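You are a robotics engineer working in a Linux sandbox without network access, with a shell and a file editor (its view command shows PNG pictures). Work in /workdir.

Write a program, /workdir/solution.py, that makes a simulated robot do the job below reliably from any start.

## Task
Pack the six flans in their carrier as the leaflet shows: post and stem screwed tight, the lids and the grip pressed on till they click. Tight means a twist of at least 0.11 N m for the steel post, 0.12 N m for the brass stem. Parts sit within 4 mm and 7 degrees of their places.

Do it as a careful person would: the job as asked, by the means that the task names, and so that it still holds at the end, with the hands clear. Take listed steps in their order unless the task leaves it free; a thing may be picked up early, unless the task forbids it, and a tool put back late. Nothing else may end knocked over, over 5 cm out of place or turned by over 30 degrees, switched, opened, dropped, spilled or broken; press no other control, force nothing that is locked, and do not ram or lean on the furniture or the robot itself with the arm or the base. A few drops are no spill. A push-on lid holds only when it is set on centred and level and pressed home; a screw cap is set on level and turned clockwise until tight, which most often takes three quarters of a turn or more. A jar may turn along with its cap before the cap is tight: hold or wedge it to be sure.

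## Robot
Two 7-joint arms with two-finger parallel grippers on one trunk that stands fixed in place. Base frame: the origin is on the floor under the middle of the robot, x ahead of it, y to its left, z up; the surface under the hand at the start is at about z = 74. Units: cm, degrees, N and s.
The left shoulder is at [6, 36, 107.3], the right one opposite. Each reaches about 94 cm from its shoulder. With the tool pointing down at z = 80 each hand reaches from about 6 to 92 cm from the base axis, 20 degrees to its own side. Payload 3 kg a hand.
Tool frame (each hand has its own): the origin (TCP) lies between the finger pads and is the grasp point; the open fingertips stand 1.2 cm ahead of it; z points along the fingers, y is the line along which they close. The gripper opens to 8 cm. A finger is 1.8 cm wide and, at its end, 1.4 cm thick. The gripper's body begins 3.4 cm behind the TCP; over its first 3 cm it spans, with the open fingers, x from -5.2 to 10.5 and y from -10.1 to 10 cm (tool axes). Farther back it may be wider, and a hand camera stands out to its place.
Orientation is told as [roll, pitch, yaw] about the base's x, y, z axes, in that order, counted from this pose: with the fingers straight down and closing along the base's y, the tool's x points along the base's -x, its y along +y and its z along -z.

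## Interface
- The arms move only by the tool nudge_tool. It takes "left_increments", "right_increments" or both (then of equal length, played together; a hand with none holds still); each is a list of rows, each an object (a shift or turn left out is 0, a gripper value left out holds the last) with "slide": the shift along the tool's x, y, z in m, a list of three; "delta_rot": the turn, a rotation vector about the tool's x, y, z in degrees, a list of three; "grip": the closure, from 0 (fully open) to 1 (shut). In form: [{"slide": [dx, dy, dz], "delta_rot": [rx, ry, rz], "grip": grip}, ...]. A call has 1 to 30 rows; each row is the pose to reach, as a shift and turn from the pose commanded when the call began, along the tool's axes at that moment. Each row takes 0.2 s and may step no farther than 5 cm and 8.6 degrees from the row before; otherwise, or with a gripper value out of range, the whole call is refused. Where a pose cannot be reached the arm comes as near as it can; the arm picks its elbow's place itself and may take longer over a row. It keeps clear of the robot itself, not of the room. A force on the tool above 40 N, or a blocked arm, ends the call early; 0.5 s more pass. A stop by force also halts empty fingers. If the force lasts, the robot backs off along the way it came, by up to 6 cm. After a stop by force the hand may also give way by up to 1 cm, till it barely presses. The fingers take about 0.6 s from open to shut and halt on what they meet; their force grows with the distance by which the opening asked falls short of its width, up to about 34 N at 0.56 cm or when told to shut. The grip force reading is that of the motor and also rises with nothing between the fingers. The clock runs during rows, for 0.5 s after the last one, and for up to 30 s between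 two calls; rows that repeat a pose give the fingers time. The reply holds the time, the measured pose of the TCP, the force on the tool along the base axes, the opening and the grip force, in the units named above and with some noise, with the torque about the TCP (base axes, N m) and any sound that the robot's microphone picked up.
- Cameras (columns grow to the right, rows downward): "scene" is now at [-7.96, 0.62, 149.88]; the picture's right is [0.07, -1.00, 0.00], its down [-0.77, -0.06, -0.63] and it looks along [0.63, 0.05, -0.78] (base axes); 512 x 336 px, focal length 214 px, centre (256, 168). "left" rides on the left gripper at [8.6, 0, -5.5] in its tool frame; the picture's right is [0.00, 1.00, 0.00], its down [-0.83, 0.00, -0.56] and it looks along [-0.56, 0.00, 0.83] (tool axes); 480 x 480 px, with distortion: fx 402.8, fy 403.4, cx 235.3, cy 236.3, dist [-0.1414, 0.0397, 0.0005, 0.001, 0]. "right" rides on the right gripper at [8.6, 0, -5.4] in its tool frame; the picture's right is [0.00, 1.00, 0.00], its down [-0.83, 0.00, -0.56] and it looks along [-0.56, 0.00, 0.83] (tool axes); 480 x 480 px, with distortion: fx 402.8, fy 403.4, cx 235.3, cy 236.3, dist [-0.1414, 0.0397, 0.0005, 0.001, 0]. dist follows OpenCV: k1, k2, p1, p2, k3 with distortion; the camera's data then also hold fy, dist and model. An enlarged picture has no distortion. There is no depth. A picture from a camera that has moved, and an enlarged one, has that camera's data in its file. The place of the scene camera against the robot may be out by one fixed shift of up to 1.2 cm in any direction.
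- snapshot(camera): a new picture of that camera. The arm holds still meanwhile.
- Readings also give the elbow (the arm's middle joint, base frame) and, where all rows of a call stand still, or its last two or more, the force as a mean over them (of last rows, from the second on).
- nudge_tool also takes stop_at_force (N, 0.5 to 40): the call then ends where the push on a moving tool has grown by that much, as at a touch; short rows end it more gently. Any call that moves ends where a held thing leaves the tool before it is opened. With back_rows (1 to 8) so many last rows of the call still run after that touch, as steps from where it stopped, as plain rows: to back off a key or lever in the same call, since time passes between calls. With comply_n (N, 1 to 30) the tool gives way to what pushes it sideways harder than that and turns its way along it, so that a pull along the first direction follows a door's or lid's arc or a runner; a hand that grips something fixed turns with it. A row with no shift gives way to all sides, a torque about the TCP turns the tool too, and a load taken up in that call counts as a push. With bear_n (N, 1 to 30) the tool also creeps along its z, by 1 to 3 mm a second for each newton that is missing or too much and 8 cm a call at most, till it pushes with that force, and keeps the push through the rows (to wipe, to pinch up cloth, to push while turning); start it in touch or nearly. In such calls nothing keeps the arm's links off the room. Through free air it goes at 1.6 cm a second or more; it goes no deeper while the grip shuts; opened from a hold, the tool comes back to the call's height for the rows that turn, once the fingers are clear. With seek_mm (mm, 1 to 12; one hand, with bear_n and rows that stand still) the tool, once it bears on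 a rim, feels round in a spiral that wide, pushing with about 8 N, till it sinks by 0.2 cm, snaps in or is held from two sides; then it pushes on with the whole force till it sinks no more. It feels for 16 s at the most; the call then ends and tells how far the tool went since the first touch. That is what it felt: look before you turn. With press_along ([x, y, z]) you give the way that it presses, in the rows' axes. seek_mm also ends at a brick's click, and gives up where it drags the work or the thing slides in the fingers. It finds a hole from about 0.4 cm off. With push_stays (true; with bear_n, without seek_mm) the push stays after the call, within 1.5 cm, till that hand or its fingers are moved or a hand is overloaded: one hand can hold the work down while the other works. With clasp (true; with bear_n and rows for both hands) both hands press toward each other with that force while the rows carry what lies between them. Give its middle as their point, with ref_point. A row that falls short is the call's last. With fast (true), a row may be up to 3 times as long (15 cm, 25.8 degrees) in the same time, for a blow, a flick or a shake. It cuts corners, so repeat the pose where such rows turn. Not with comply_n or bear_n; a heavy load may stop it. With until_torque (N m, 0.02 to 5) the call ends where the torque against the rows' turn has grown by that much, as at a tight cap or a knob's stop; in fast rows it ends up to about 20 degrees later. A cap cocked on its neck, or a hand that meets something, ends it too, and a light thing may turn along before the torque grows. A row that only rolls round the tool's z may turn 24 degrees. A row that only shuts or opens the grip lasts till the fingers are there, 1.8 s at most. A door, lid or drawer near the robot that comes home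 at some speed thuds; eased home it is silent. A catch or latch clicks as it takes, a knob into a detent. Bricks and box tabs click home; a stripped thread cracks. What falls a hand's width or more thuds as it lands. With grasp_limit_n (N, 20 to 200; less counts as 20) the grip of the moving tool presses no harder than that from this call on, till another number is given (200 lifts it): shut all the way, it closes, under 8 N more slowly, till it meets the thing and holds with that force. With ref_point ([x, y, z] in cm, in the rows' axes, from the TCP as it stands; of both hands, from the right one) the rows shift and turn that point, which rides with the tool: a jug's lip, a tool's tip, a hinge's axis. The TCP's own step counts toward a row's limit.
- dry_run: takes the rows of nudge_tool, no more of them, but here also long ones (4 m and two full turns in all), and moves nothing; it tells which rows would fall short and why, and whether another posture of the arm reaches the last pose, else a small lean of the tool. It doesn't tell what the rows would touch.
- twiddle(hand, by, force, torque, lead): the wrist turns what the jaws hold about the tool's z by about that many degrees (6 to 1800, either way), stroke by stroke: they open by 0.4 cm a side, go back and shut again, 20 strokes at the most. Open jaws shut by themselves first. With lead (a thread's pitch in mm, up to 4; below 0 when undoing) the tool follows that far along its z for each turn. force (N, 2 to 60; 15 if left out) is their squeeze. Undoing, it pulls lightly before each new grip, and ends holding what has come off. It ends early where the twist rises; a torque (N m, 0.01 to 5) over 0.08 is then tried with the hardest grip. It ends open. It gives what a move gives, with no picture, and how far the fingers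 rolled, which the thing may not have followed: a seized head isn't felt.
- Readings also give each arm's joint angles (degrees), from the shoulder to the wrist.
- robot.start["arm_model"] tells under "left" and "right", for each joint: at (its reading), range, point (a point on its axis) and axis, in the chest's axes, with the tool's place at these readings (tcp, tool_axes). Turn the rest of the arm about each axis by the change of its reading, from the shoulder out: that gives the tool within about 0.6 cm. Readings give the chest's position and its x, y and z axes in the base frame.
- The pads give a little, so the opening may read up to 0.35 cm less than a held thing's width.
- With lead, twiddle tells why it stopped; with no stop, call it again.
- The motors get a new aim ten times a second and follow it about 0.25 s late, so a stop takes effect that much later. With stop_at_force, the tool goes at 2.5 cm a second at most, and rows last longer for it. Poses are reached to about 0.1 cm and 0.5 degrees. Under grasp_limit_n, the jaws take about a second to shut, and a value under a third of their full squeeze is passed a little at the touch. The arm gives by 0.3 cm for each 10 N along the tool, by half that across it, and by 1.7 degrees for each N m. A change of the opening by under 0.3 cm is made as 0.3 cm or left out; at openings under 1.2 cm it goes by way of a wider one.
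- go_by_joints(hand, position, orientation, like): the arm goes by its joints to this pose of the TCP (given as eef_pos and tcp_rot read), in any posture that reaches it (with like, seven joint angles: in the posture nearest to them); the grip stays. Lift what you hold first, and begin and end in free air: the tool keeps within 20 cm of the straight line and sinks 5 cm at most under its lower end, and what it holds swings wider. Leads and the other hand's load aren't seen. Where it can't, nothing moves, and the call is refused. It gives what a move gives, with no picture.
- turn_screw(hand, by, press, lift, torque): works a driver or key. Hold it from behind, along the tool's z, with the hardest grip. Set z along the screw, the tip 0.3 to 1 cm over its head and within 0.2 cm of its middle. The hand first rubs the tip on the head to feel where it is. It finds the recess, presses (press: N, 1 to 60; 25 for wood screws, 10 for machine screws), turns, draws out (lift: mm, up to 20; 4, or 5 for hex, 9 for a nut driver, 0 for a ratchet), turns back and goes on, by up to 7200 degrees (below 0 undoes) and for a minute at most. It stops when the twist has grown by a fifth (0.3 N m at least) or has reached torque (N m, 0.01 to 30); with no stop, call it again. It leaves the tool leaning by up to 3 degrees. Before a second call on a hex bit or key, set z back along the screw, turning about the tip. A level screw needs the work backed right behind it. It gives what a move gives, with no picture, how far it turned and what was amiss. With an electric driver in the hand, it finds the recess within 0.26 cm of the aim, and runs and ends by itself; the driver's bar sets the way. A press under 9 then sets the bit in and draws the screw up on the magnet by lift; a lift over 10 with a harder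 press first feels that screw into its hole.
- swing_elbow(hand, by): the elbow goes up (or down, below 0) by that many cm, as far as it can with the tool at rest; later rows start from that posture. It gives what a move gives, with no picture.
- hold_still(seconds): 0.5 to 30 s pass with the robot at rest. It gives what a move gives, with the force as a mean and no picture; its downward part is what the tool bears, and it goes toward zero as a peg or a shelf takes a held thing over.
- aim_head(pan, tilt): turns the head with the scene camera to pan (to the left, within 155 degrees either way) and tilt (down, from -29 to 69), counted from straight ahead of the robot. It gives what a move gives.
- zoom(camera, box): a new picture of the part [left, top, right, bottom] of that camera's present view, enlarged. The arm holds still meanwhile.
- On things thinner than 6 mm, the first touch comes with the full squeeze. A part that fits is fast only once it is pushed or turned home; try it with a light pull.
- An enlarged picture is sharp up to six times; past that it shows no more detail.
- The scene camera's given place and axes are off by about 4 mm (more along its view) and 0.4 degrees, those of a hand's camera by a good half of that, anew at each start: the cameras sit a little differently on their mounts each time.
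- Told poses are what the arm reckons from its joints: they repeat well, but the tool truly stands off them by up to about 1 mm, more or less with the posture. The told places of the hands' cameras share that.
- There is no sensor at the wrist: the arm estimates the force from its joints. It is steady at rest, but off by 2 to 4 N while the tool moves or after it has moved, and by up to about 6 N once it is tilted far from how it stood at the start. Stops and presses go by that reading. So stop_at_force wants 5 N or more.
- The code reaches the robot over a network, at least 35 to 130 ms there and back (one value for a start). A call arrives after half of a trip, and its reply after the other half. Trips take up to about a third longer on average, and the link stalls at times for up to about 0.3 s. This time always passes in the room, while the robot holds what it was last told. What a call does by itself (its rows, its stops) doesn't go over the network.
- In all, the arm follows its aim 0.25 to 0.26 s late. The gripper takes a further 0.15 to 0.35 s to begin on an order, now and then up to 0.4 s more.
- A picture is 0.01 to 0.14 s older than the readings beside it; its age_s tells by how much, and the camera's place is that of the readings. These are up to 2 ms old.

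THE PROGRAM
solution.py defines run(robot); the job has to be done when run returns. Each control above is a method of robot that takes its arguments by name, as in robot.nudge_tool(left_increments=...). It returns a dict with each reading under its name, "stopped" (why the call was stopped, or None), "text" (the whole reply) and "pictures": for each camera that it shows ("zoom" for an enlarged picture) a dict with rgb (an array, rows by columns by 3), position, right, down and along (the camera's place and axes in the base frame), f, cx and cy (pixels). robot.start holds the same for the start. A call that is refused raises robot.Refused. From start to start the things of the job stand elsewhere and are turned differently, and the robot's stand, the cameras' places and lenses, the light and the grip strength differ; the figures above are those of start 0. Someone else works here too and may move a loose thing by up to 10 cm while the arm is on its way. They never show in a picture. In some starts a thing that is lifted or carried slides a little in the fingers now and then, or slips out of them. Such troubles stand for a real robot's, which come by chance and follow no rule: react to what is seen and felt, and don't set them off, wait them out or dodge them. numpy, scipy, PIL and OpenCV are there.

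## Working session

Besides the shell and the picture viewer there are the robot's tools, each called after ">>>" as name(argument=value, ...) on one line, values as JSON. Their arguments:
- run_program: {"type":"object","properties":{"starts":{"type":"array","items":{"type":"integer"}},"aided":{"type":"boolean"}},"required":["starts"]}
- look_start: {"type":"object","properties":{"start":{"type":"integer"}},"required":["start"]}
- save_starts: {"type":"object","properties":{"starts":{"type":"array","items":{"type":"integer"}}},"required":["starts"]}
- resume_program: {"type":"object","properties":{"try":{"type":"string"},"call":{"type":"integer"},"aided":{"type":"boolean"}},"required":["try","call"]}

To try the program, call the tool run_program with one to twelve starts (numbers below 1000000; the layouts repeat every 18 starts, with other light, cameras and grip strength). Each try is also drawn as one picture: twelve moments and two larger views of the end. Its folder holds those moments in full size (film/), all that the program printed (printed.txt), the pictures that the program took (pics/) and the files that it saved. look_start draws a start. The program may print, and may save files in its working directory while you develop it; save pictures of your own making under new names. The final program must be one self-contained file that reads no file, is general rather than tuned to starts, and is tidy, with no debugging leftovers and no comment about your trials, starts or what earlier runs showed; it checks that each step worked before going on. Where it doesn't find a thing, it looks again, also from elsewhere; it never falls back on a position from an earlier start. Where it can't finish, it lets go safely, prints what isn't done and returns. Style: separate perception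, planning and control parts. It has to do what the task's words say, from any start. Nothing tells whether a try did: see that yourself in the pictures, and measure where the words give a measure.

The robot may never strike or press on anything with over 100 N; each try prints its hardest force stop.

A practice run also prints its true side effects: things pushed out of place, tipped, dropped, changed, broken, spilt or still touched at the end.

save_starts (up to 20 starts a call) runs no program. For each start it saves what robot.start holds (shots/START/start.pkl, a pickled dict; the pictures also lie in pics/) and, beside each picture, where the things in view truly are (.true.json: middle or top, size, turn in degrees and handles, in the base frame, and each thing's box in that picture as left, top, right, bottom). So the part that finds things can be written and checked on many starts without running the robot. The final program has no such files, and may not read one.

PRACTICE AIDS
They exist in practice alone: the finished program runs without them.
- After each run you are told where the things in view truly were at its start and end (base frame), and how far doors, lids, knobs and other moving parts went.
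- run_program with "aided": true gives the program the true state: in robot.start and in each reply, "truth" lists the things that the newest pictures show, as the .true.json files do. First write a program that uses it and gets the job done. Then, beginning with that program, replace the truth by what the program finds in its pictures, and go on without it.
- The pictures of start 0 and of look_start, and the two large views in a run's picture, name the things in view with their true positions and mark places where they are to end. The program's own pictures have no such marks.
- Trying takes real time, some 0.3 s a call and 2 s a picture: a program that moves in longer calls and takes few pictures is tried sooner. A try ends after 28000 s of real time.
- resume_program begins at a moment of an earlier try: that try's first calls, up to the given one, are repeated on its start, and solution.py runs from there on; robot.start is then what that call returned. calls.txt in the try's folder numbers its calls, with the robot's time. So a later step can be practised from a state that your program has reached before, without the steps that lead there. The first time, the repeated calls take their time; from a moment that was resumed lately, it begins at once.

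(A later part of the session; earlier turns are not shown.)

```bash
cd /workdir && wc -l src/* && cat src/a_head.py src/b_parts.py src/c_see.py
```

```text
  107 src/a_head.py
  270 src/b_parts.py
  519 src/c_see.py
  411 src/d_plan.py
  227 src/e_ctrl.py
  467 src/f_job.py
 2001 total
"""Packs six flans into their two-tier carrier.

The order is the leaflet's: three moulds, three lids, steel post, upper tier,
three moulds, three lids, brass stem, wooden grip.

The file has five parts: geometry, perception (finding things in pictures),
planning (where the hands go), control (moving and feeling) and the job itself.
Lengths are in cm, angles in degrees, forces in N and twists in N m.
"""
import re
from dataclasses import dataclass, field, replace
from functools import cached_property

import cv2
import numpy as np
from scipy import ndimage
from scipy.optimize import least_squares
from scipy.spatial.transform import Rotation

# ---------------------------------------------------------------------------
# Geometry
# ---------------------------------------------------------------------------

TABLE = 74.0
TABLE_FRONT = 26.0  # the table's edge is nearer to the robot than this
UP = np.array([0.0, 0.0, 1.0])


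def turn(vector):
    """The rotation matrix of a rotation vector."""
    return Rotation.from_rotvec(vector, degrees=True).as_matrix()


def heading(angle):
    """The level unit vector at this angle (or these angles) from the x axis."""
    angle = np.radians(angle)
    return np.stack([np.cos(angle), np.sin(angle), np.zeros_like(angle)], axis=-1)


def bearing(vector):
    """The angle of a vector from the x axis, seen from above."""
    return float(np.degrees(np.arctan2(vector[1], vector[0])))


def wrap(angle, period=360.0):
    """The equivalent angle nearest to zero."""
    return (angle + period / 2) % period - period / 2


def apart(a, b):
    """The level distance between two points."""
    return float(np.hypot(a[0] - b[0], a[1] - b[1]))


@dataclass
class Pose:
    """A frame: its origin and its axes (as columns). A thing's origin is its foot."""
    origin: np.ndarray
    axes: np.ndarray = field(default_factory=lambda: np.eye(3))

    @staticmethod
    def upright(place, z, yaw=0.0):
        return Pose(np.array([place[0], place[1], z], float), turn(yaw * UP))

    def __matmul__(self, other):
        return Pose(self.apply(other.origin), self.axes @ other.axes)

    def apply(self, points):
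        return np.asarray(points, float) @ self.axes.T + self.origin

    def inverse(self):
        return Pose(-self.axes.T @ self.origin, self.axes.T)

    def shifted(self, shift):
        return Pose(self.origin + shift, self.axes)

    def at_height(self, z):
        return self.shifted((z - self.z) * UP)

    @property
    def z(self):
        return float(self.origin[2])

    @property
    def yaw(self):
        return wrap(bearing(self.axes[:, 1]) - 90)

    @property
    def pitch(self):
        return float(-np.degrees(np.arcsin(np.clip(self.axes[2, 0], -1, 1))))

    @property
    def tilt(self):
        return float(np.degrees(np.arccos(np.clip(self.axes[2, 2], -1, 1))))


def turned(*profile, sides=72):
    """Points on a solid of revolution (or a prism), from (radius, height) pairs."""
    around = heading(np.arange(sides) * 360 / sides)
    return np.vstack([radius * around + height * UP for radius, height in profile])


def lattice(xs, ys, zs):
    """All points with these coordinates."""
    return np.stack(np.meshgrid(xs, ys, zs), axis=-1).reshape(-1, 3).astype(float)


# ---------------------------------------------------------------------------
# The parts of the carrier
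# ---------------------------------------------------------------------------

@dataclass(eq=False)
class Shape:
    """A convex shape, and the mix of log colours that is higher inside it than around it."""
    points: np.ndarray
    colour: tuple = None
    contrast: float = None

    @cached_property
    def middle(self):
        return (self.points.min(axis=0) + self.points.max(axis=0)) / 2

    def at(self, offset):
        return replace(self, points=self.points + offset)


@dataclass(eq=False)
class Part:
    """A kind of part. Heights count from its foot."""
    name: str
    shape: Shape
    redness: tuple      # range of log(red / green) inside the shape
    yellowness: tuple   # range of log(green / blue)
    solids: tuple       # (radius, height) of the cylinders that enclose it
    grasp: float        # height at which the pads take it
    width: float        # its width there
    opening: float      # opening of the fingers on their way round it
    entry: float        # how far above its place it begins to meet its seat
    gap: float          # how far above its place it may rest before it is pressed or screwed home
    symmetry: int = 10  # step between the turns that are as good as each other
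    squeeze: float = 34.0
    waist: tuple = None     # height and width at which it is taken when it lies, if not as when it stands

    @property
    def radius(self):
        return self.solids[0][0]

    @property
    def height(self):
        return max(height for _, height in self.solids)

    @cached_property
    def body(self):
        """Points on the edges and the underside of the cylinders that enclose it."""
        return turned((self.radius / 3, 0.0), (self.radius / 1.5, 0.0), (self.radius, 0.0), *self.solids, sides=16)


@dataclass(eq=False)
class Slot:
    """The place of a part's foot, in the frame of the base or of the tier on its post."""
    part: Part
    offset: np.ndarray
    on_tier: bool = False


LEAFLET_SLOPE = np.array([np.sin(np.radians(30)), 0.0, np.cos(np.radians(30))])
LEAFLET_WIDTH, LEAFLET_HEIGHT = 42.0, 30.0
LEAFLET = Shape(np.array([up * LEAFLET_SLOPE + [0, side * LEAFLET_WIDTH / 2, 0]
                          for up in (0, LEAFLET_HEIGHT) for side in (-1, 1)]), (1.5, 0, -0.5), 0.2)
HOLDER = Shape(lattice([-5.55, 5.55], [-2.38, 2.38], [0, 2.0]), (2, -1, -2), 0.35)
SOCKET = np.array([3.2, 0.0, 0.5])
DISC = Shape(turned((8.88, 0.0), (8.88, 0.4)), (1, -1, 0), 0.4)
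HUB_HOLE = Shape(turned((0.45, 2.4)), (-1, 0, 0), 0.2)
RING = (Shape(turned((2.46, 1.37)), (-1, 0, 0), 0.2), Shape(turned((2.86, 1.37)), (1, 0, 0), 0.2))
RING_PLACES = 5.67 * heading(np.array([0.0, 120.0, 240.0]))
HUB_FLATS = 22.5 + 45 * np.arange(8)
FEET = 0.8

MOULD = Part("flan mould", Shape(turned((2.66, 4.62)), (1, 0, -1), 0.3),
             redness=(0.3, 1.25), yellowness=(0.5, 3.0), solids=((2.85, 4.6),),
             grasp=3.6, width=5.6, opening=8.0, entry=1.2, gap=0.4, squeeze=20.0)
LID = Part("lid", Shape(turned((3.22, 0.0), (3.22, 0.87)), (0.7, 0.9, -0.6), 0.17),
           redness=(-0.2, 0.35), yellowness=(-0.2, 0.5), solids=((3.2, 0.87), (0.8, 2.3)),
           grasp=2.22, width=1.5, opening=4.0, entry=0.6, gap=0.42, waist=(0.45, 6.4))
POST = Part("steel post", Shape(turned((0.84, 0.0), (0.84, 6.8))),
            redness=(-1.0, 1.0), yellowness=(-1.0, 1.0), solids=((0.95, 6.8), (0.4, 10.3)),
            grasp=7.0, width=1.6, opening=3.6, entry=1.2, gap=0.85, symmetry=60, waist=(5.6, 1.7))
TIER = Part("upper tier", DISC,
            redness=(0.8, 4.0), yellowness=(-0.5, 0.7), solids=((8.9, 1.55), (1.2, 2.4)),
            grasp=2.85, width=2.3, opening=4.0, entry=3.5, gap=0.4, symmetry=120)
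STEM = Part("brass stem", Shape(turned((0.924, 1.5), (0.924, 6.2), sides=6), (0.5, 0.5, -1), 0.3),
            redness=(0.0, 0.85), yellowness=(0.5, 3.0), solids=((0.95, 6.2), (0.4, 7.3)),
            grasp=5.5, width=1.6, opening=3.6, entry=1.1, gap=0.8, symmetry=60, waist=(5.0, 1.7))
GRIP = Part("wooden grip",
            Shape(turned((1.3, 0.0), (1.62, 0.8), (1.78, 2.1), (1.6, 2.7), (0.9, 3.2)), (1, -1, 0), 0.25),
            redness=(0.3, 1.15), yellowness=(0.2, 1.1), solids=((1.8, 3.2),),
            grasp=2.1, width=3.55, opening=5.6, entry=1.1, gap=0.7)

PARTS = (TIER, MOULD, LID, GRIP, STEM, POST)
SCREWED = (POST, STEM)
PRESSED = (LID, GRIP)

# For parts that have fallen: the outline of the bulk, and marks that tell the top from the foot.
ALL_ROUND = {
    MOULD: [Shape(turned((2.2, 0.0), (2.78, 4.6))), MOULD.shape],
    LID: [LID.shape, Shape(turned((0.75, 2.3)))],
    POST: [POST.shape, Shape(turned((0.4, 6.8), (0.4, 10.3)))],
    TIER: [DISC, HUB_HOLE],
    STEM: [Shape(turned((0.84, 0.0), (0.84, 6.2))), Shape(turned((0.4, 6.2), (0.4, 7.3)))],
    GRIP: [Shape(turned((1.48, 0.0), (1.78, 2.1), (1.6, 2.7), (0.9, 3.2))), Shape(turned((0.45, 0.0)))],
}

TIER_SLOT = Slot(TIER, 8.4 * UP)
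STEPS = ([Slot(MOULD, ring + 1.2 * UP) for ring in RING_PLACES],
         [Slot(LID, ring + 5.2 * UP) for ring in RING_PLACES],
         [Slot(POST, 1.6 * UP)],
         [TIER_SLOT],
         [Slot(MOULD, ring + 0.4 * UP, on_tier=True) for ring in RING_PLACES],
         [Slot(LID, ring + 4.4 * UP, on_tier=True) for ring in RING_PLACES],
         [Slot(STEM, 2.4 * UP, on_tier=True)],
         [Slot(GRIP, 8.6 * UP, on_tier=True)])
SLOTS = [slot for step in STEPS for slot in step]


@dataclass(eq=False)
class Thing:
    """A loose part. Unless it has fallen, it stands on the table or in the holder."""
    part: Part
    pose: Pose
    fallen: bool = False

    def solids(self):
        """Upright cylinders (x, y, radius, top) that enclose it."""
        lean = np.sin(np.radians(self.pose.tilt))
        shares = np.linspace(0, 1, 6) if self.fallen else [1]
        return [(x, y, radius, z + lean * radius) for radius, height in self.part.solids
                for x, y, z in self.pose.apply(np.outer(shares, height * UP))]


@dataclass
class World:
    """What is known of the table."""
    leaflet: Pose = None
    holder: Pose = None
    base: Pose = None
    tier: Pose = None   # set once the tier is on the post
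    loose: list = field(default_factory=list)
    packed: list = field(default_factory=list)
    tight: list = field(default_factory=list)
    racked: list = field(default_factory=lambda: list(SCREWED))     # the parts that stand in the holder

    @property
    def deck(self):
        """The level of the carrier that is being filled."""
        return self.tier or self.base

    @property
    def skew(self):
        """How far the tier's rings are turned from those of the base."""
        return wrap(self.tier.yaw - self.base.yaw, 120)

    def open_slots(self):
        """The slots that are left of the leaflet's present step."""
        left = ([slot for slot in step if slot not in self.packed] for step in STEPS)
        return next((slots for slots in left if slots), [])

    def things(self, part):
        return [thing for thing in self.loose if thing.part is part]

    def missing(self, part):
        """How many such parts are neither packed nor found."""
        return sum(slot.part is part and slot not in self.packed for slot in SLOTS) - len(self.things(part))

    def forget(self, thing):
        """Drops a thing that wasn't found. Those in the holder are only ever found together."""
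        self.loose = [other for other in self.loose
                      if other is not thing and not (thing.part in self.racked and other.part in self.racked)]

    def take(self, thing):
        self.loose.remove(thing)
        self.racked = [part for part in self.racked if part is not thing.part]

    def pack(self, slot):
        self.packed.append(slot)
        if slot is TIER_SLOT:
            self.tier = self.home(slot)

    def set_deck(self, deck):
        if self.tier:
            self.tier, self.base = deck, Pose.upright(deck.origin, TABLE, self.base.yaw)
        else:
            self.base = deck

    def set_holder(self, holder):
        """Notes the holder, with the parts that still stand in its sockets."""
        self.holder = holder
        for part in self.racked:
            if self.missing(part):
                self.loose.append(Thing(part, holder))
            self.things(part)[0].pose = self.socket(part)

    def socket(self, part):
        return self.holder @ Pose(SOCKET if part is STEM else SOCKET * [-1, 1, 1])

    def home(self, slot):
        deck = self.tier if slot.on_tier else self.base
        place = deck.apply(slot.offset)
        return Pose.upright(place, place[2], deck.yaw)

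    def carrier_solids(self):
        """Upright cylinders (x, y, radius, top) that enclose the carrier as it stands."""
        x, y, z = self.base.origin
        solids = [(x, y, 8.9, z + 1.2), (x, y, 0.4, z + 2.8)]
        solids += [(x, y, 2.9, z + 2.2) for x, y, z in self.base.apply(RING_PLACES)]
        return solids + [solid for slot in self.packed for solid in Thing(slot.part, self.home(slot)).solids()]

    def obstacles(self, without=None):
        solids = self.carrier_solids()
        solids += [solid for thing in self.loose if thing is not without for solid in thing.solids()]
        if self.holder:
            solids += [(x, y, 3.2, z) for x, y, z in self.holder.apply(lattice([-3.2, 0, 3.2], [0], [2.0]))]
        return Obstacles(np.array(solids), self.leaflet)

    def in_plain_sight(self, camera, point, margin=0.0):
        """Whether neither the leaflet nor the carrier stands between the two."""
        ray = point + np.linspace(0, 1, 150)[:, None] * (camera - point)
        solids = self.carrier_solids() if self.base else np.zeros((0, 4))
        return Obstacles(np.array(solids), self.leaflet).clearance(ray) > margin


@dataclass
class Obstacles:
    """The table, the leaflet with its stand, and upright cylinders."""
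    cylinders: np.ndarray
    leaflet: Pose

    def gaps(self, points, sizes=0.0):
        """The gap from points, or balls, to each obstacle. Heights are better known than places, so they count more."""
        x, y, radius, top = self.cylinders.T[..., None]
        lowest = points[:, 2] - sizes
        beside = np.hypot(points[:, 0] - x, points[:, 1] - y) - np.maximum(radius, 0.9) - sizes
        to_cylinders = np.maximum(beside, 2.5 * (lowest - top)).min(axis=1)
        local = self.leaflet.inverse().apply(points)
        to_leaflet = np.max([local @ np.cross(LEAFLET_SLOPE, [0, 1, 0]),
                             np.abs(local[:, 1]) - LEAFLET_WIDTH / 2,
                             local[:, 2] - LEAFLET_HEIGHT * LEAFLET_SLOPE[2]], axis=0) - sizes
        return np.append(to_cylinders, [to_leaflet.min() - 0.5, 2.5 * (lowest.min() - TABLE)])

    def floor(self, places):
        """The height of whatever is under each of these places."""
        x, y, radius, top = self.cylinders.T
        return np.where(np.hypot(places[..., :1] - x, places[..., 1:2] - y) < radius, top, TABLE).max(axis=-1)

    def room(self, place):
        """How far a place on the table is from the nearest thing."""
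        return float(self.gaps(np.array([[place[0], place[1], TABLE]]))[:-1].min())

    def clearance(self, points):
        return float(self.gaps(points).min())


class Mishap(Exception):
    """A step went otherwise than planned."""


class Slip(Mishap):
    """The load left the fingers."""


class Shortfall(Mishap):
    """The arm doesn't reach a pose from its present posture."""


class DeadEnd(Exception):
    """The job can't be finished."""
< truncated lines 384-618 >
...flet):
    """The empty base: the red disc with a steel washer, not a red hub, in its middle."""
    for disc in find_parts(view, World(leaflet), TIER, Pose.upright((62, 0), TABLE + FEET), (30, 45)):
        washer = view.project(disc.apply(turned((0.3, 0.8), (0.7, 0.8), sides=12)))
        if np.median(sample(view.channel((1, -1, 0)), washer)) < 0.7:
            return disc.at_height(TABLE)
    return None


def find_holder(world, looks):
    """The holder, from the brass stem in its socket. Its x axis points from the post to the stem."""
    shapes, fits = [HOLDER, STEM.shape.at(SOCKET)], []
    for view, around, reach in looks:
        stems = find_parts(view, world, STEM, around.at_height(TABLE + SOCKET[2]), reach)
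        for stem in [stem for stem in stems if has_room(world, STEM, stem)][:4]:
            guesses = []
            for yaw in range(0, 360, 4):
                pose = Pose.upright(stem.origin, TABLE, yaw).shifted(-SOCKET[0] * heading(yaw))
                guesses += scan(view, shapes, pose, 0.3, 0.15)[:1]
            guesses.sort(key=lambda guess: -guess[0])
            fits += [refine([view], shapes, pose, 0.3, yaw=10) for _, pose in guesses[:4]]
    fit = best_of([fit for fit in fits if fit.support[0] > 0.45], 0.4)
    return fit and fit.pose


def has_room(world, part, pose):
    """Whether a part can stand there, beside the things that are known. A fallen one may lean on it."""
    return all(apart(pose.origin, thing.pose.origin) > thing.part.radius + (0.0 if thing.fallen else part.radius - 0.5)
               for thing in world.loose if thing.part not in SCREWED)


def find_missing(world, looks):
    """Adds to the world what it lacks, from looks given as (view, middle, reach)."""
    for part in (TIER, MOULD, LID, GRIP):
        found = [sighting for view, around, reach in looks if world.missing(part)
                 for sighting in sightings(view, world, part, around, reach)]
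        for pose in distinct(found, part):
            if world.missing(part) and has_room(world, part, pose):
                world.loose.append(Thing(part, pose))
    holder = any(world.missing(part) for part in world.racked) and find_holder(world, looks)
    if holder:
        world.set_holder(holder)


def deck_shapes(world):
    """What shows of the carrier from above: a disc, and a ring, mould or lid at each place."""
    floor = 0.0 if world.tier else FEET
    shapes = [DISC.at(floor * UP)]
    for ring in RING_PLACES:
        stack = [slot for slot in world.packed
                 if slot.on_tier == bool(world.tier) and apart(slot.offset, ring) < 1]
        if stack:
            shapes.append(stack[-1].part.shape.at(stack[-1].offset))
        else:
            shapes += [shape.at(ring + floor * UP) for shape in RING]
    return shapes


def find_deck(view, world, tilt):
    """The pose of the carrier's open level, which may have moved and turned, and may tilt so much."""
    shapes = deck_shapes(world)
    last = Pose.upright(world.deck.origin, world.deck.z, world.deck.yaw)
    guesses = [last]
    for _, pose in scan(view, shapes[:1], last, 12.0, 0.4)[:2]:
        disc = refine([view], shapes[:1], pose, 0.5).pose
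        turns = [Pose.upright(disc.origin, disc.z, last.yaw + by) for by in range(-60, 61, 3)]
        guesses.append(max(turns, key=lambda guess: match(view, shapes[1:], guess, np.zeros(3), 0.2)))
    fit = best_of([refine([view], shapes, guess, 0.5, tilt=tilt, yaw=5) for guess in guesses], 0.3)
    return fit and fit.pose.at_height(last.z)


def confirm_deck(view, world):
    """The pose of the carrier's open level, if a close view of a part of it shows it about where it was."""
    fit = refine([view], deck_shapes(world), world.deck, 0.45, shift=0.15, tilt=0.5 if world.tier else 0.01, yaw=0.5)
    print(' hover', round(fit.support.sum() / fit.in_view.sum(), 2), round(apart(fit.pose.origin, world.deck.origin), 2))  #DBG
    return fit.pose if fit.support.sum() > 0.45 * fit.in_view.sum() else None


def find_again(view, world, thing):
    """A loose thing's pose, from a hand camera's picture of the place where it was."""
    if thing.part in world.racked:
        holder = find_holder(world, [(view, world.holder @ Pose(SOCKET), 4.0)])
        return holder and holder @ world.holder.inverse() @ thing.pose
    for pose in find_parts(view, world, thing.part, thing.pose, 4.0):
        return find_deck(view, World(tier=pose), tilt=0.01) if thing.part is TIER else pose
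    return None


def find_slide(view, part, pose):
    """How far below this pose a part in the fingers shows."""
    shapes, slides = [DISC, HUB_HOLE] if part is TIER else [part.shape], np.arange(-0.4, 2.4, 0.05)
    scores = match(view, shapes, pose, -np.outer(slides, UP), 0.15) * (1 - 0.05 * np.abs(slides))
    fit = refine([view], shapes, pose.shifted(-slides[np.argmax(scores)] * UP), 0.35, shift=0.01, rise=0.3)
    return pose.z - fit.pose.z if fit.support.sum() > 0.35 else 0.0


def shows_at(view, part, pose):
    """Whether the part shows in that place."""
    fit = refine([view], [part.shape], pose, 0.5, shift=0.5, rise=0.1)
    print(' shows', fit.support.round(2), round(apart(fit.pose.origin, pose.origin), 2))  #DBG
    return fit.support[0] > 0.35 * fit.in_view[0] and apart(fit.pose.origin, pose.origin) < 0.6


def find_bare_base(view, around):
    """The empty base, in a picture of a camera that isn't calibrated yet."""
    disc = [DISC.at(FEET * UP)]
    fit = best_of([refine([view], disc, pose, 0.9, rise=0.5)
                   for _, pose in scan(view, disc, around, 12.0, 0.5)[:3]], 0.3)
    return fit and fit.pose.at_height(TABLE)


def calibrate(pictures, base):
    """A hand camera's correction, from pictures of the base taken from several sides."""
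    disc = DISC.at(FEET * UP)
    correction, base = np.zeros(6), Pose(base.origin)
    for _ in range(3):
        views = [View(picture, correction) for picture in pictures]
        fits = [refine([view], [disc], base, 0.9, rise=0.5) for view in views]

        def misses(values):
            foot = [values[6], values[7], TABLE]
            along = [np.sum((fit.edges - View(picture, values[:6]).project(fit.points + foot)) * fit.normals, axis=1)
                     for picture, fit in zip(pictures, fits)]
            return np.concatenate([np.concatenate(along) - values[8], 12 * values[:6], 6 * values[8:]])

        solved = least_squares(misses, np.r_[correction, base.origin[:2], 0.0]).x
        correction, base = solved[:6], Pose.upright(solved[6:8], TABLE)
    if min(fit.support[0] for fit in fits) < 0.35 or max(apart(f.pose.origin, base.origin) for f in fits) > 0.15:
        return None
    return correction


# ---------------------------------------------------------------------------
# Perception: things that may have fallen, in pictures from several sides
# ---------------------------------------------------------------------------

OUT_OF_VIEW = 1000.0


def edge_gaps(view, points, normals, order):
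    """How many pixels each outline point is from an edge that runs its way."""
    pixels = view.project(points)
    ways = np.round(np.degrees(np.arctan2(normals[:, 1], normals[:, 0])) / 15) % 12
    places = np.broadcast_arrays(ways, pixels[..., 1], pixels[..., 0])
    gaps = ndimage.map_coordinates(view.edge_distances, places, order=order, mode="nearest")
    return np.where(view.shows(pixels, points[..., 2]), gaps, OUT_OF_VIEW)


def share_in_view(merits, gaps):
    """The mean merit of the outline points that are in view, unless these are too few."""
    return np.mean(merits, axis=-1) / np.maximum(np.mean(gaps < OUT_OF_VIEW, axis=-1), 0.6)


def attitudes(step):
    """Axes whose z points every way, about step degrees apart."""
    for tilt in np.arange(0, 181, step):
        count = max(1, round(360 / step * np.sin(np.radians(tilt))))
        yield from turn(tilt * heading(np.arange(count) * 360 / count))


def resting_guesses(views, obstacles, part, near):
    """Poses in which a part may have come to rest near a place, likeliest first."""
    ticks, fine = np.arange(-17, 17.1, 0.7), np.arange(-27, 27.1, 0.25)
    places = lattice(ticks, ticks, [0]).reshape(len(ticks), len(ticks), 1, 3)
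    floor = obstacles.floor(lattice(fine, fine, [0]).reshape(len(fine), len(fine), 3) + near)
    slack = (0.4 + 0.06 * part.radius) / views[0].pixel_size(np.array([near[0], near[1], TABLE + 3]))
    guesses = []
    for axes in attitudes(15):
        pose = Pose(np.array([near[0], near[1], TABLE + 3]), axes) @ Pose(-part.height / 2 * UP)
        body = pose.apply(part.body * [0.9, 0.9, 1]) + places
        lifts = np.max(sample(floor, 4 * (body - near - fine[0])) - body[..., 2], axis=-1)
        shifts = places + lifts[..., None, None] * UP
        outlines = [(view, *outline(view, ALL_ROUND[part][0], pose, 20)) for view in views]
        gaps = np.dstack([edge_gaps(view, pose.apply(rim) + shifts, normals, 0) for view, rim, normals in outlines])
        scores = share_in_view(1 / (1 + (gaps / slack) ** 4), gaps)
        peaks = (scores == ndimage.maximum_filter(scores, size=5)) & (scores > 0.3)
        guesses += [(score, pose.shifted(shift[0])) for score, shift in zip(scores[peaks], shifts[peaks])]
    return [pose for _, pose in sorted(guesses, key=lambda guess: -guess[0])]


def snap_to_edges(views, shapes, pose):
    """Fits outlines to edges of any colour. Returns the pose, and the share of each outline that lies on them."""
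    middle = Pose(shapes[0].middle)
    for tolerance in (6.0, 3.0, 1.5):
        outlines = [(view, *outline(view, shape, pose, 48)) for shape in shapes for view in views]

        def placed(values, start=pose):
            return start @ middle @ Pose(values[:3], turn([*(10 * values[3:]), 0])) @ middle.inverse()

        def gaps(values):
            trial = placed(values)
            return np.concatenate([edge_gaps(view, trial.apply(rim), normals, 1) for view, rim, normals in outlines])

        solved = least_squares(gaps, np.zeros(5), loss="arctan", f_scale=tolerance, max_nfev=12)
        pose = placed(solved.x)
    left = solved.fun.reshape(len(shapes), -1)
    return pose, share_in_view(left < 1.5, left)


def unrest(obstacles, part, pose):
    """How far a part would float over all that could bear it or, below zero, be sunk into the table."""
    body, rims = pose.apply(part.body), pose.apply(np.vstack([shape.points for shape in ALL_ROUND[part]]))
    return max(0.0, np.min(body[:, 2] - obstacles.floor(body))) + min(0.0, rims[:, 2].min() - TABLE)


def imbalance(obstacles, part, pose):
    """How far the middle of a part with nothing to lean on would be beside the points on which it rests."""
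    body = pose.apply(part.body)
    if obstacles.gaps(body)[:-1].min() < 1.0:
        return 0.0
    feet = cv2.convexHull(body[body[:, 2] < body[:, 2].min() + 0.5, :2].astype(np.float32))
    return max(0.0, -cv2.pointPolygonTest(feet, pose.apply(part.height / 3 * UP)[:2].tolist(), True))


def right_way_up(views, obstacles, part, pose):
    """The pose or its reverse, whichever can rest so and shows the marks that face upward; and how well it does."""
    bulk, *marks = ALL_ROUND[part]
    options = []
    for way in (pose, pose @ Pose(2 * bulk.middle, turn([180, 0, 0]))):
        facing = [mark for mark in marks if np.sign(mark.middle[2] - bulk.middle[2]) * way.axes[2, 2] > -0.5]
        way, (support, *shown) = snap_to_edges(views, [bulk, *facing], way)
        marked = max(shown, default=0.3)
        misfit = max(0.0, abs(unrest(obstacles, part, way)) - 0.4) + min(0.4, 0.2 * imbalance(obstacles, part, way))
        options.append((2 * support + marked - misfit, way, marked))
        print(' way', part.name, f'({way.tilt:.0f}: {support:.2f} {marked:.2f} {misfit:.1f})')  #DBG
    return max(options, key=lambda option: option[0])[1:]


def at_rest(obstacles, part, pose):
    """The thing that shows in this pose: standing on the table, or fallen."""
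    if pose.tilt < 12 and pose.z < TABLE + 0.4:
        return Thing(part, Pose.upright(pose.apply(ALL_ROUND[part][0].middle), TABLE))
    return Thing(part, pose.shifted(-np.clip(unrest(obstacles, part, pose), -0.6, 0.6) * UP), fallen=True)


def find_fallen(views, world, part, near):
    """A part that lies or stands near a place, in any attitude and on anything.

    Any two straight edges look like a rod, so the post and the stem must also show their thin ends.
    Over the base the post shows less well, since its steel mirrors the red.
    """
    bulk, obstacles = ALL_ROUND[part][0], world.obstacles()
    known = world.loose + [Thing(slot.part, world.home(slot)) for slot in world.packed]

    def count_near(pose, things):
        middles = [thing.pose.apply(ALL_ROUND[thing.part][0].middle) for thing in things]
        return sum(np.linalg.norm(pose.apply(bulk.middle) - middle) < 1.5 for middle in middles)

    def may_be(pose):
        return (pose.origin[0] > TABLE_FRONT and not count_near(pose, known)
                and (part is MOULD or sum(has_colour_of(view, part, pose) for view in views) > 1))

    guesses, tried = [], []
    for pose in resting_guesses(views, obstacles, part, near)[:1000]:
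        if len(guesses) < 30 and count_near(pose, guesses) < 6 and may_be(pose):
            guesses.append(Thing(part, pose))
    fits = [snap_to_edges(views, [bulk], guess.pose) for guess in guesses]
    if fits:
        middle = max(fits, key=lambda fit: fit[1][0])[0].apply(bulk.middle)
        fits += [snap_to_edges(views, [bulk], Pose(middle, axes) @ Pose(-bulk.middle)) for axes in attitudes(36)]
    for pose, (support,) in sorted(fits, key=lambda fit: -fit[1][0]):
        least = 0.52 if part is POST and apart(pose.origin, world.base.origin) < TIER.radius else 0.62
        if support > least and len(tried) < 4 and not count_near(pose, tried) and may_be(pose):
            tried.append(Thing(part, pose))
            pose, marked = right_way_up(views, obstacles, part, pose)
            if part not in SCREWED or marked > 0.45:
                print('Fallen', part.name, pose.apply(part.height / 2 * UP).round(1), round(pose.tilt), round(support, 2), 'unrest', round(unrest(obstacles, part, pose), 1))  #DBG
                return at_rest(obstacles, part, pose)
    print(' no', part.name, round(max([fit[1][0] for fit in fits], default=0), 2))  #DBG
    return None


def hide_behind_carrier(views, world):
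    for x, y, radius, top in world.carrier_solids():
        for view in views if radius > 2 else ():
            view.ignore(turned((radius, top), sides=24) + [x, y, 0], below=top - 1.6, margin=1)


def find_strays(views, world, near):
    """Adds to the world what it lacks, as far as the pictures show it."""
    hide_behind_carrier(views, world)
    for part in PARTS:
        while part not in world.racked and world.missing(part) and (thing := find_fallen(views, world, part, near)):
            world.loose.append(thing)
    find_missing(world, [(view, Pose.upright(near, TABLE), 18) for view in views])
```

```bash
cd /workdir && cat src/f_job.py
```

```text
# ---------------------------------------------------------------------------
# The job: looking
# ---------------------------------------------------------------------------

HEAD_AIMS = ((0, 48), (12, 44), (-12, 44), (0, 54))
QUARTERS = [Pose.upright((x, y), TABLE) for x in (41, 79) for y in (32, -32)]
PATCHES = lattice([42, 61, 80], [-50, -30, -10, 10, 30, 50], [TABLE])


class Scout:
    """Takes the cameras where they are needed and keeps the world up to date."""

    def __init__(self, robot, hands, world):
        self.cameras, self.hands, self.world = Cameras(robot), hands, world

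    def get_bearings(self):
        """Calibrates all cameras on the base, and finds the parts."""
        self.hands.spread()
        self.sight_fixtures()
        for side in SIDES:
            self.calibrate_hand(side)
        self.hands.withdraw()
        base = self.world.base
        wide = self.sight_fixtures()
        shift = base.origin - self.world.base.origin
        if np.linalg.norm(shift) < 3.5:
            self.cameras.corrections["scene"][:3] += shift @ wide.axes
            self.world.base, self.world.leaflet = base, self.world.leaflet.shifted(shift)
        self.survey()
        self.search_table(self.world.base.origin)

    def sight_fixtures(self):
        cameras, world = self.cameras, self.world
        for aim in HEAD_AIMS:
            cameras.aim(*aim)
            wide = cameras.look("scene")
            leaflet = find_leaflet(cameras.enlarge(wide, lattice([68, 104], [-45, 45], [TABLE, 102])))
            base = leaflet and find_base(cameras.enlarge(wide, lattice([32, 100], [-42, 42], [TABLE])), leaflet)
            if base:
                world.leaflet, world.base = leaflet, base
                return wide
        raise Mishap("the leaflet or the base is nowhere to be seen")

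    def calibrate_hand(self, side):
        self.hands.use(side)
        for height in (14, 16, 18):
            pictures = [self.sight_bare_base(height, SIDES[side] * swing) for swing in (110, 0, -110)]
            correction = calibrate(pictures, self.world.base)
            if correction is not None:
                self.cameras.corrections[side] = correction
                self.sight_deck(height, self.hands.arm.pose)
                return
        raise Mishap(f"the {side} camera's pictures of the base don't agree")

    def sight_bare_base(self, height, swing):
        world, side = self.world, self.hands.arm.side
        for higher in (0, 0, 3, 6):
            over = world.base.origin + (height + higher) * UP
            self.hands.travel(drawn_in(side, hand_pose(over, middle_yaw(side, over) + swing)))
            view = self.cameras.look(side)
            base = find_bare_base(view, world.base)
            if base:
                world.base = base
                if apart(base.origin, over) < 2.5:
                    return view.picture
        raise Mishap(f"the {side} camera doesn't show the base")

    def survey(self):
        """Finds the loose things anew, as far as the head can see them."""
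        self.hands.withdraw()
        cameras, world = self.cameras, self.world
        wide = cameras.look("scene")
        world.loose = [thing for thing in world.loose if thing.fallen or thing.part in SCREWED
                       or not world.in_plain_sight(wide.position, thing.pose.origin + UP, 2.0)]
        find_missing(world, [(cameras.enlarge(wide, quarter.apply(lattice([-24, 24], [-38, 38], [0, 6]))),
                              quarter, (21, 34)) for quarter in QUARTERS])

    def search(self, places):
        """Looks for missing things with the hands' cameras, at one place after the other."""
        for place in places:
            if not any(self.world.missing(part) for part in PARTS):
                return
            side, viewpoints = choose_viewpoints(self.world, place)
            arm, views = self.hands.use(side), []
            arm.set_opening(8.0)
            for viewpoint in viewpoints:
                self.hands.travel(viewpoint, within=1.5)
                views.append(self.cameras.look(side))
                for finger in (-1, 1):
                    views[-1].ignore(arm.pose.apply(finger_points(arm.opening, finger)))
            find_strays(views, self.world, place)

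    def search_table(self, near):
        self.search(sorted(PATCHES, key=lambda patch: apart(patch, near) + 10 * (patch[1] * near[1] < 0)))

    def sight_deck(self, height, like=None):
        """Looks down on the carrier, with the hand turned like that, and notes where it stands."""
        world, arm = self.world, self.hands.arm
        if not like:
            middle = middle_yaw(arm.side, world.deck.origin)
            like = hand_pose(world.deck.origin, middle + np.clip(wrap(arm.pose.yaw - middle), -120, 120))
        for _ in range(4):
            over = moved_to(arm.side, like, world.deck.origin + height * UP)
            self.hands.travel(drawn_in(arm.side, clear_height(world.obstacles(), arm.points, over)))
            view = self.cameras.look(arm.side)
            if arm.load:
                self.sight_load(view)
            deck = find_deck(view, world, tilt=2.0 if world.tier else 0.01)
            if not deck:
                height += 4
                continue
            world.set_deck(deck)
            if apart(deck.origin, over.origin) < 1.0:
                return view
        raise Mishap("the carrier isn't in view")

    def sight_thing(self, thing):
        """Notes where a loose thing stands now."""
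        world = self.world
        pose = find_again(self.cameras.look(self.hands.arm.side), world, thing)
        if not pose:
            world.forget(thing)
            raise Mishap(f"the {thing.part.name} isn't where it was")
        if thing.part in world.racked:
            world.set_holder(pose @ thing.pose.inverse() @ world.holder)
        thing.pose = pose

    def still_stands(self, thing):
        """Whether a thing is under the open fingers, where it was seen last."""
        return shows_at(self.cameras.look(self.hands.arm.side), thing.part, thing.pose)

    def sight_load(self, view):
        """Notes how the load sits in the fingers. Returns how far it has slid."""
        arm = self.hands.arm
        pose = arm.pose @ arm.load.hold
        slide = 0.0 if arm.load.part in SCREWED else find_slide(view, arm.load.part, pose)
        if slide > 0.3:
            print('Slide', round(slide, 2))  #DBG
            arm.load.hold = arm.pose.inverse() @ pose.shifted(-slide * UP)
        return slide

    def sight_seat(self):
        """From just over a slot, notes where the load and the carrier are. Returns whether that is settled."""
        world, arm = self.world, self.hands.arm
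        view = self.cameras.look(arm.side)
        self.sight_load(view)
        if arm.load.part is TIER:
            return True
        view.ignore((arm.pose @ arm.load.hold).apply(arm.load.part.body))
        view.ignore(arm.pose.apply(finger_points(arm.opening)))
        deck = confirm_deck(view, world)
        if deck:
            world.set_deck(deck)
        return bool(deck)


# ---------------------------------------------------------------------------
# The job: packing
# ---------------------------------------------------------------------------

ATTEMPTS = 8
TIER_GIVE = 0.3     # how far the loose tier dips under a mould that is set down on it
TIER_SKEW = 1.5


class Packer:
    """Takes the leaflet's steps one by one, and checks each of them."""

    def __init__(self, robot):
        self.world = World()
        self.hands = Hands(robot, self.world)
        self.scout = Scout(robot, self.hands, self.world)
        self.last_hold = None   # the side and pose of the hand that brought the last part

    @property
    def arm(self):
        return self.hands.arm

    def run(self):
        to_do = list(SLOTS)
        try:
            self.scout.get_bearings()
            while to_do:
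                slot = choose_slot(self.world, self.arm.side)
                self.pack(slot)
                to_do.remove(slot)
            print("The six flans are packed.")
        except (Mishap, DeadEnd) as trouble:
            print(f"Giving up: {trouble}. Not done: {', '.join(slot.part.name for slot in to_do)}.")
        self.leave()

    def pack(self, slot):
        setback = None
        for _ in range(ATTEMPTS):
            try:
                if setback:
                    self.recover(slot, setback)
                if slot not in self.world.packed:
                    self.keep_grip_free(slot)
                    self.pick(slot.part, self.world.home(slot))
                    self.seat(slot)
                self.check(slot)
                return
            except Mishap as mishap:
                print(f"Setback: {mishap}.")
                setback = mishap
        raise DeadEnd(f"the {slot.part.name} isn't in its place after {ATTEMPTS} attempts")

    # -- taking and putting down

    def pick(self, part, home=None):
        thing, grasp = self.approach(part, home)
        arm = self.arm
        arm.reach(backed_off(grasp, part.height - part.grasp + 2.0), pace=2.5, within=0.15)
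        if part not in SCREWED and not self.scout.still_stands(thing):
            self.world.forget(thing)
            raise Mishap(f"the {part.name} isn't under the fingers")
        arm.straddle(part, grasp)
        self.world.take(thing)
        arm.pinch(part, part.width)
        arm.load = Load(part, part.width, centred_hold(arm.pose, thing), thing.pose)
        arm.reach(grasp.shifted(2.5 * UP), pace=1.0)
        if self.scout.sight_load(self.scout.cameras.look(arm.side)) > 0.5:
            raise Mishap(f"the {part.name} slid in the fingers")

    def approach(self, part, home):
        """Brings an open hand over such a part. Returns the thing and the grasp for it."""
        world = self.world
        things = [thing for thing in world.things(part) if not thing.fallen]
        if not things:
            raise Mishap(f"no standing {part.name} is in sight")
        for _ in range(4):
            thing, side, grasp = choose_grasp(world, things, home, self.arm.side)
            if not grasp:
                raise Mishap(f"no hand can get at the {part.name}")
            things, before = [thing], thing.pose
            if part is TIER and side != self.arm.side:
                # The tier will hide the carrier from the hand that brings it.
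                self.hands.use(side)
                self.scout.sight_deck(17.0)
            self.hands.use(side).set_opening(part.opening)
            self.hands.travel(holder_viewpoint(side, world.holder) if part in world.racked
                              else backed_off(grasp, standoff(part)))
            if part in world.racked or part not in SCREWED:
                self.scout.sight_thing(thing)
            if apart(thing.pose.origin, before.origin) < 1.2 and abs(wrap(thing.pose.yaw - before.yaw)) < 6:
                grasp = thing.pose @ before.inverse() @ grasp
                self.hands.travel(backed_off(grasp, standoff(part)), within=1.5)
                return thing, grasp
        raise Mishap(f"the {part.name} doesn't stay put")

    def set_down(self, place):
        """Stands the load on the table or in the holder. Returns it as a loose thing."""
        world, arm, load, part = self.world, self.arm, self.arm.load, self.arm.load.part
        opening = min(load.width + 2.0, 8.0)
        _, yaw = best_placing(world.obstacles(), arm.side, arm.pose, load, place)
        goal = placing_pose(arm.side, load, place, yaw)
        if arm.miss(goal.at_height(arm.pose.z)) > 0.6 or arm.pose.z > goal.z + 3:
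            self.hands.travel(goal.shifted(3.0 * UP), within=0.15)
        arm.touch_down(goal)
        thing = self.note_standing(part, Pose.upright((arm.pose @ load.hold).origin, place.z, place.yaw + yaw))
        arm.set_opening(opening)
        arm.move([backed_off(goal, part.height - part.grasp + 2.5 + goal.tilt / 20)], pace=2.0)
        return thing

    def note_standing(self, part, pose):
        world = self.world
        world.loose.append(Thing(part, pose))
        if part in SCREWED and apart(pose.origin, world.socket(part).origin) < 1.0:
            world.racked.append(part)
        return world.loose[-1]

    def stand_up(self, thing):
        """Picks up a fallen thing, stands it on a free part of the table, and looks how it has come to rest."""
        world, part, width = self.world, thing.part, fallen_grip(thing)[1]
        opening = min(width + 2.4, 8.0)
        side, grasp, hold = choose_righting(world, thing, opening)
        arm = self.hands.use(side)
        arm.set_opening(opening)
        self.hands.travel(backed_off(grasp, STANDOFF), within=0.15)
        world.take(thing)
        load = Load(part, width, hold, thing.pose)
        load.source = free_spot(world, side, grasp, load)
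        arm.straddle(part, grasp)
        arm.pinch(part, width)
        arm.load = load
        arm.reach(grasp.shifted(2.5 * UP), pace=1.0)
        world.forget(self.set_down(load.source))
        self.scout.search([load.source.origin])

    def stand_up_all(self):
        for _ in range(3):
            for thing in [thing for thing in self.world.loose if thing.fallen]:
                self.stand_up(thing)

    def keep_grip_free(self, slot):
        """Before a level is built, moves the grip aside if that level would shut it in."""
        world = self.world
        if slot is TIER_SLOT or not world.packed:
            built = SLOTS[:-1] if world.packed else SLOTS[:SLOTS.index(TIER_SLOT)]
            if any(will_be_shut_in(world, grip, built) for grip in world.things(GRIP)):
                self.pick(GRIP)
                self.set_down(free_spot(world, self.arm.side, self.arm.pose, self.arm.load))

    # -- fitting

    def seat(self, slot):
        """Sets the load in its slot, makes it fast and lets go of it."""
        world, arm, part = self.world, self.arm, slot.part
        _, yaw = best_placing(world.obstacles(), arm.side, arm.pose, arm.load, world.home(slot))

        def goal(above=0.0):
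            return placing_pose(arm.side, arm.load, world.home(slot), yaw).shifted(above * UP)

        def is_down():
            return arm.clicked or arm.pose.z < goal(part.gap - TIER_GIVE * (slot.on_tier and part is MOULD)).z

        self.last_hold = (arm.side, goal())
        self.hands.travel(goal(part.entry + 0.9))
        if not self.scout.sight_seat():
            print('Resight')  #DBG
            self.scout.sight_deck(13.0, goal())
            self.hands.travel(goal(part.entry + 0.9))
        arm.reach(goal(part.entry + 0.6), within=0.13)
        arm.feel_toward(goal(-0.6), 0.25)
        print(part.name, 'gap', round(arm.pose.z - goal().z, 2))  #DBG
        if not is_down():
            arm.press(9, seek_mm=4)
            print('Seek', part.name, round(arm.pose.z - goal().z, 2))  #DBG
            if not is_down():
                raise Mishap(f"the {part.name} doesn't find its seat")
        if part in PRESSED and not arm.press_home():
            raise Mishap(f"the {part.name} didn't click")
        world.pack(slot)
        if part in SCREWED and arm.screw_down():
            world.tight.append(slot)
        self.let_go(slot)

    def let_go(self, slot):
        arm = self.arm
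        self.last_hold = (arm.side, arm.pose)
        arm.set_opening(slot.part.width + RELEASE)
        arm.rise_to(self.world.home(slot).z + slot.part.height + 2.4)

    def take_hold(self, slot, proud=0.0):
        """Closes the fingers again on the part that was brought last, which stands so far above its place."""
        (side, like), part = self.last_hold, slot.part
        arm = self.hands.use(side)
        grasp = moved_to(side, like, self.world.home(slot).origin + (part.grasp + proud) * UP)
        arm.set_opening(part.opening)
        self.hands.travel(grasp.shifted((part.height - part.grasp + 2.4) * UP), within=0.15)
        arm.straddle(part, grasp)
        arm.pinch(part, part.width)

    # -- checking

    def check(self, slot):
        if slot.part in SCREWED:
            self.check_screwed(slot)
        else:
            self.check_by_sight(slot)
        if slot is TIER_SLOT or any(later.part is STEM for later in self.world.open_slots()):
            self.line_up_tier(slot)

    def check_by_sight(self, slot):
        for height in (17.0, 21.0):
            view = self.scout.sight_deck(height)
            if shows_at(view, slot.part, self.world.home(slot)):
                return
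        if slot.part is MOULD:
            self.world.packed.remove(slot)
        raise Mishap(f"the {slot.part.name} doesn't show in its place")

    def check_screwed(self, slot):
        """Touches the top of the post or stem to feel that it is down, and tightens it if need be."""
        world = self.world
        for _ in range(2):
            self.scout.sight_deck(17.0)
            arm = self.arm
            top = moved_to(arm.side, arm.pose, world.home(slot).origin + (slot.part.height + FINGERTIP) * UP)
            self.hands.travel(top.shifted(1.2 * UP))
            arm.set_opening(0.0)
            proud = arm.touch_down(top)
            print(slot.part.name, 'proud', round(proud, 2))  #DBG
            arm.rise_to(top.z + 2.0)
            if proud < -0.5:
                world.packed.remove(slot)
                raise Mishap(f"the {slot.part.name} isn't on its thread")
            if proud < 0.35 and slot in world.tight:
                return
            print('Again', slot.part.name, round(proud, 2))  #DBG
            self.take_hold(slot, max(proud, 0.0))
            if self.arm.screw_down():
                world.tight.append(slot)
            self.let_go(slot)
        raise Mishap(f"the {slot.part.name} isn't screwed down tight")

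    def line_up_tier(self, handle):
        """Turns the tier, by its hub or by a lid's knob, till its rings stand over those of the base."""
        world = self.world
        for _ in range(3):
            print('Skew' if abs(world.skew) > TIER_SKEW else 'skew', round(world.skew, 1))  #DBG
            if abs(world.skew) < TIER_SKEW:
                return
            self.take_hold(handle)
            post = Pose(world.tier.origin)
            back = post @ Pose.upright((0, 0), 0, -world.skew) @ post.inverse()
            self.arm.feel_toward(back @ self.arm.pose, 0.1, force=8.0)
            self.let_go(handle)
            self.scout.sight_deck(17.0)
        if abs(world.skew) > 3 * TIER_SKEW:
            raise Mishap("the tier doesn't line up with the base")

    # -- setbacks

    def clear_hand(self):
        """Puts back what the hand holds, and lifts it clear."""
        arm = self.arm
        if arm.load:
            if apart(arm.pose.origin, arm.load.source.origin) > 2:
                arm.rise_to(arm.pose.z + arm.load.part.entry + 1.0)
            self.set_down(arm.load.source)
        arm.set_opening(float(np.clip(arm.opening + 1.2, 3.0, 8.0)))
        arm.rise_to(min(arm.pose.z + 7.0, rest_pose(arm.side).z))

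    def recover(self, slot, setback):
        """Clears the hand, finds all things anew, and stands up those that have fallen."""
        self.clear_hand()
        here = self.arm.pose.origin
        self.scout.search([here])
        if isinstance(setback, Slip):
            self.follow_up_slip(slot, here)
        self.scout.survey()
        self.stand_up_all()
        self.scout.search_table(here)
        if slot not in self.world.packed and not self.world.things(slot.part):
            raise DeadEnd(f"no {slot.part.name} is to be found on the table")
        self.stand_up_all()
        self.scout.sight_deck(17.0)

    def follow_up_slip(self, slot, here):
        """Notes a part that has dropped straight into its slot or socket. The next steps check on it."""
        world, part = self.world, slot.part
        fallen = next((thing for thing in world.things(part) if thing.fallen), None)
        if fallen and fallen.pose.tilt < 10 and part not in PRESSED:
            here = fallen.pose.origin
        elif fallen or part not in SCREWED or not world.missing(part):
            return
        if apart(here, world.home(slot).origin) < 0.6:
            world.pack(slot)
        elif part in SCREWED and apart(here, world.socket(part).origin) < 1.0:
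            self.note_standing(part, world.socket(part))
        else:
            return
        world.loose = [thing for thing in world.loose if thing is not fallen]

    def leave(self):
        try:
            if self.world.base:
                self.clear_hand()
                self.hands.rest()
        except Mishap as mishap:
            print(f"The hand isn't back at rest: {mishap}.")


def run(robot):
    Packer(robot).run()
```

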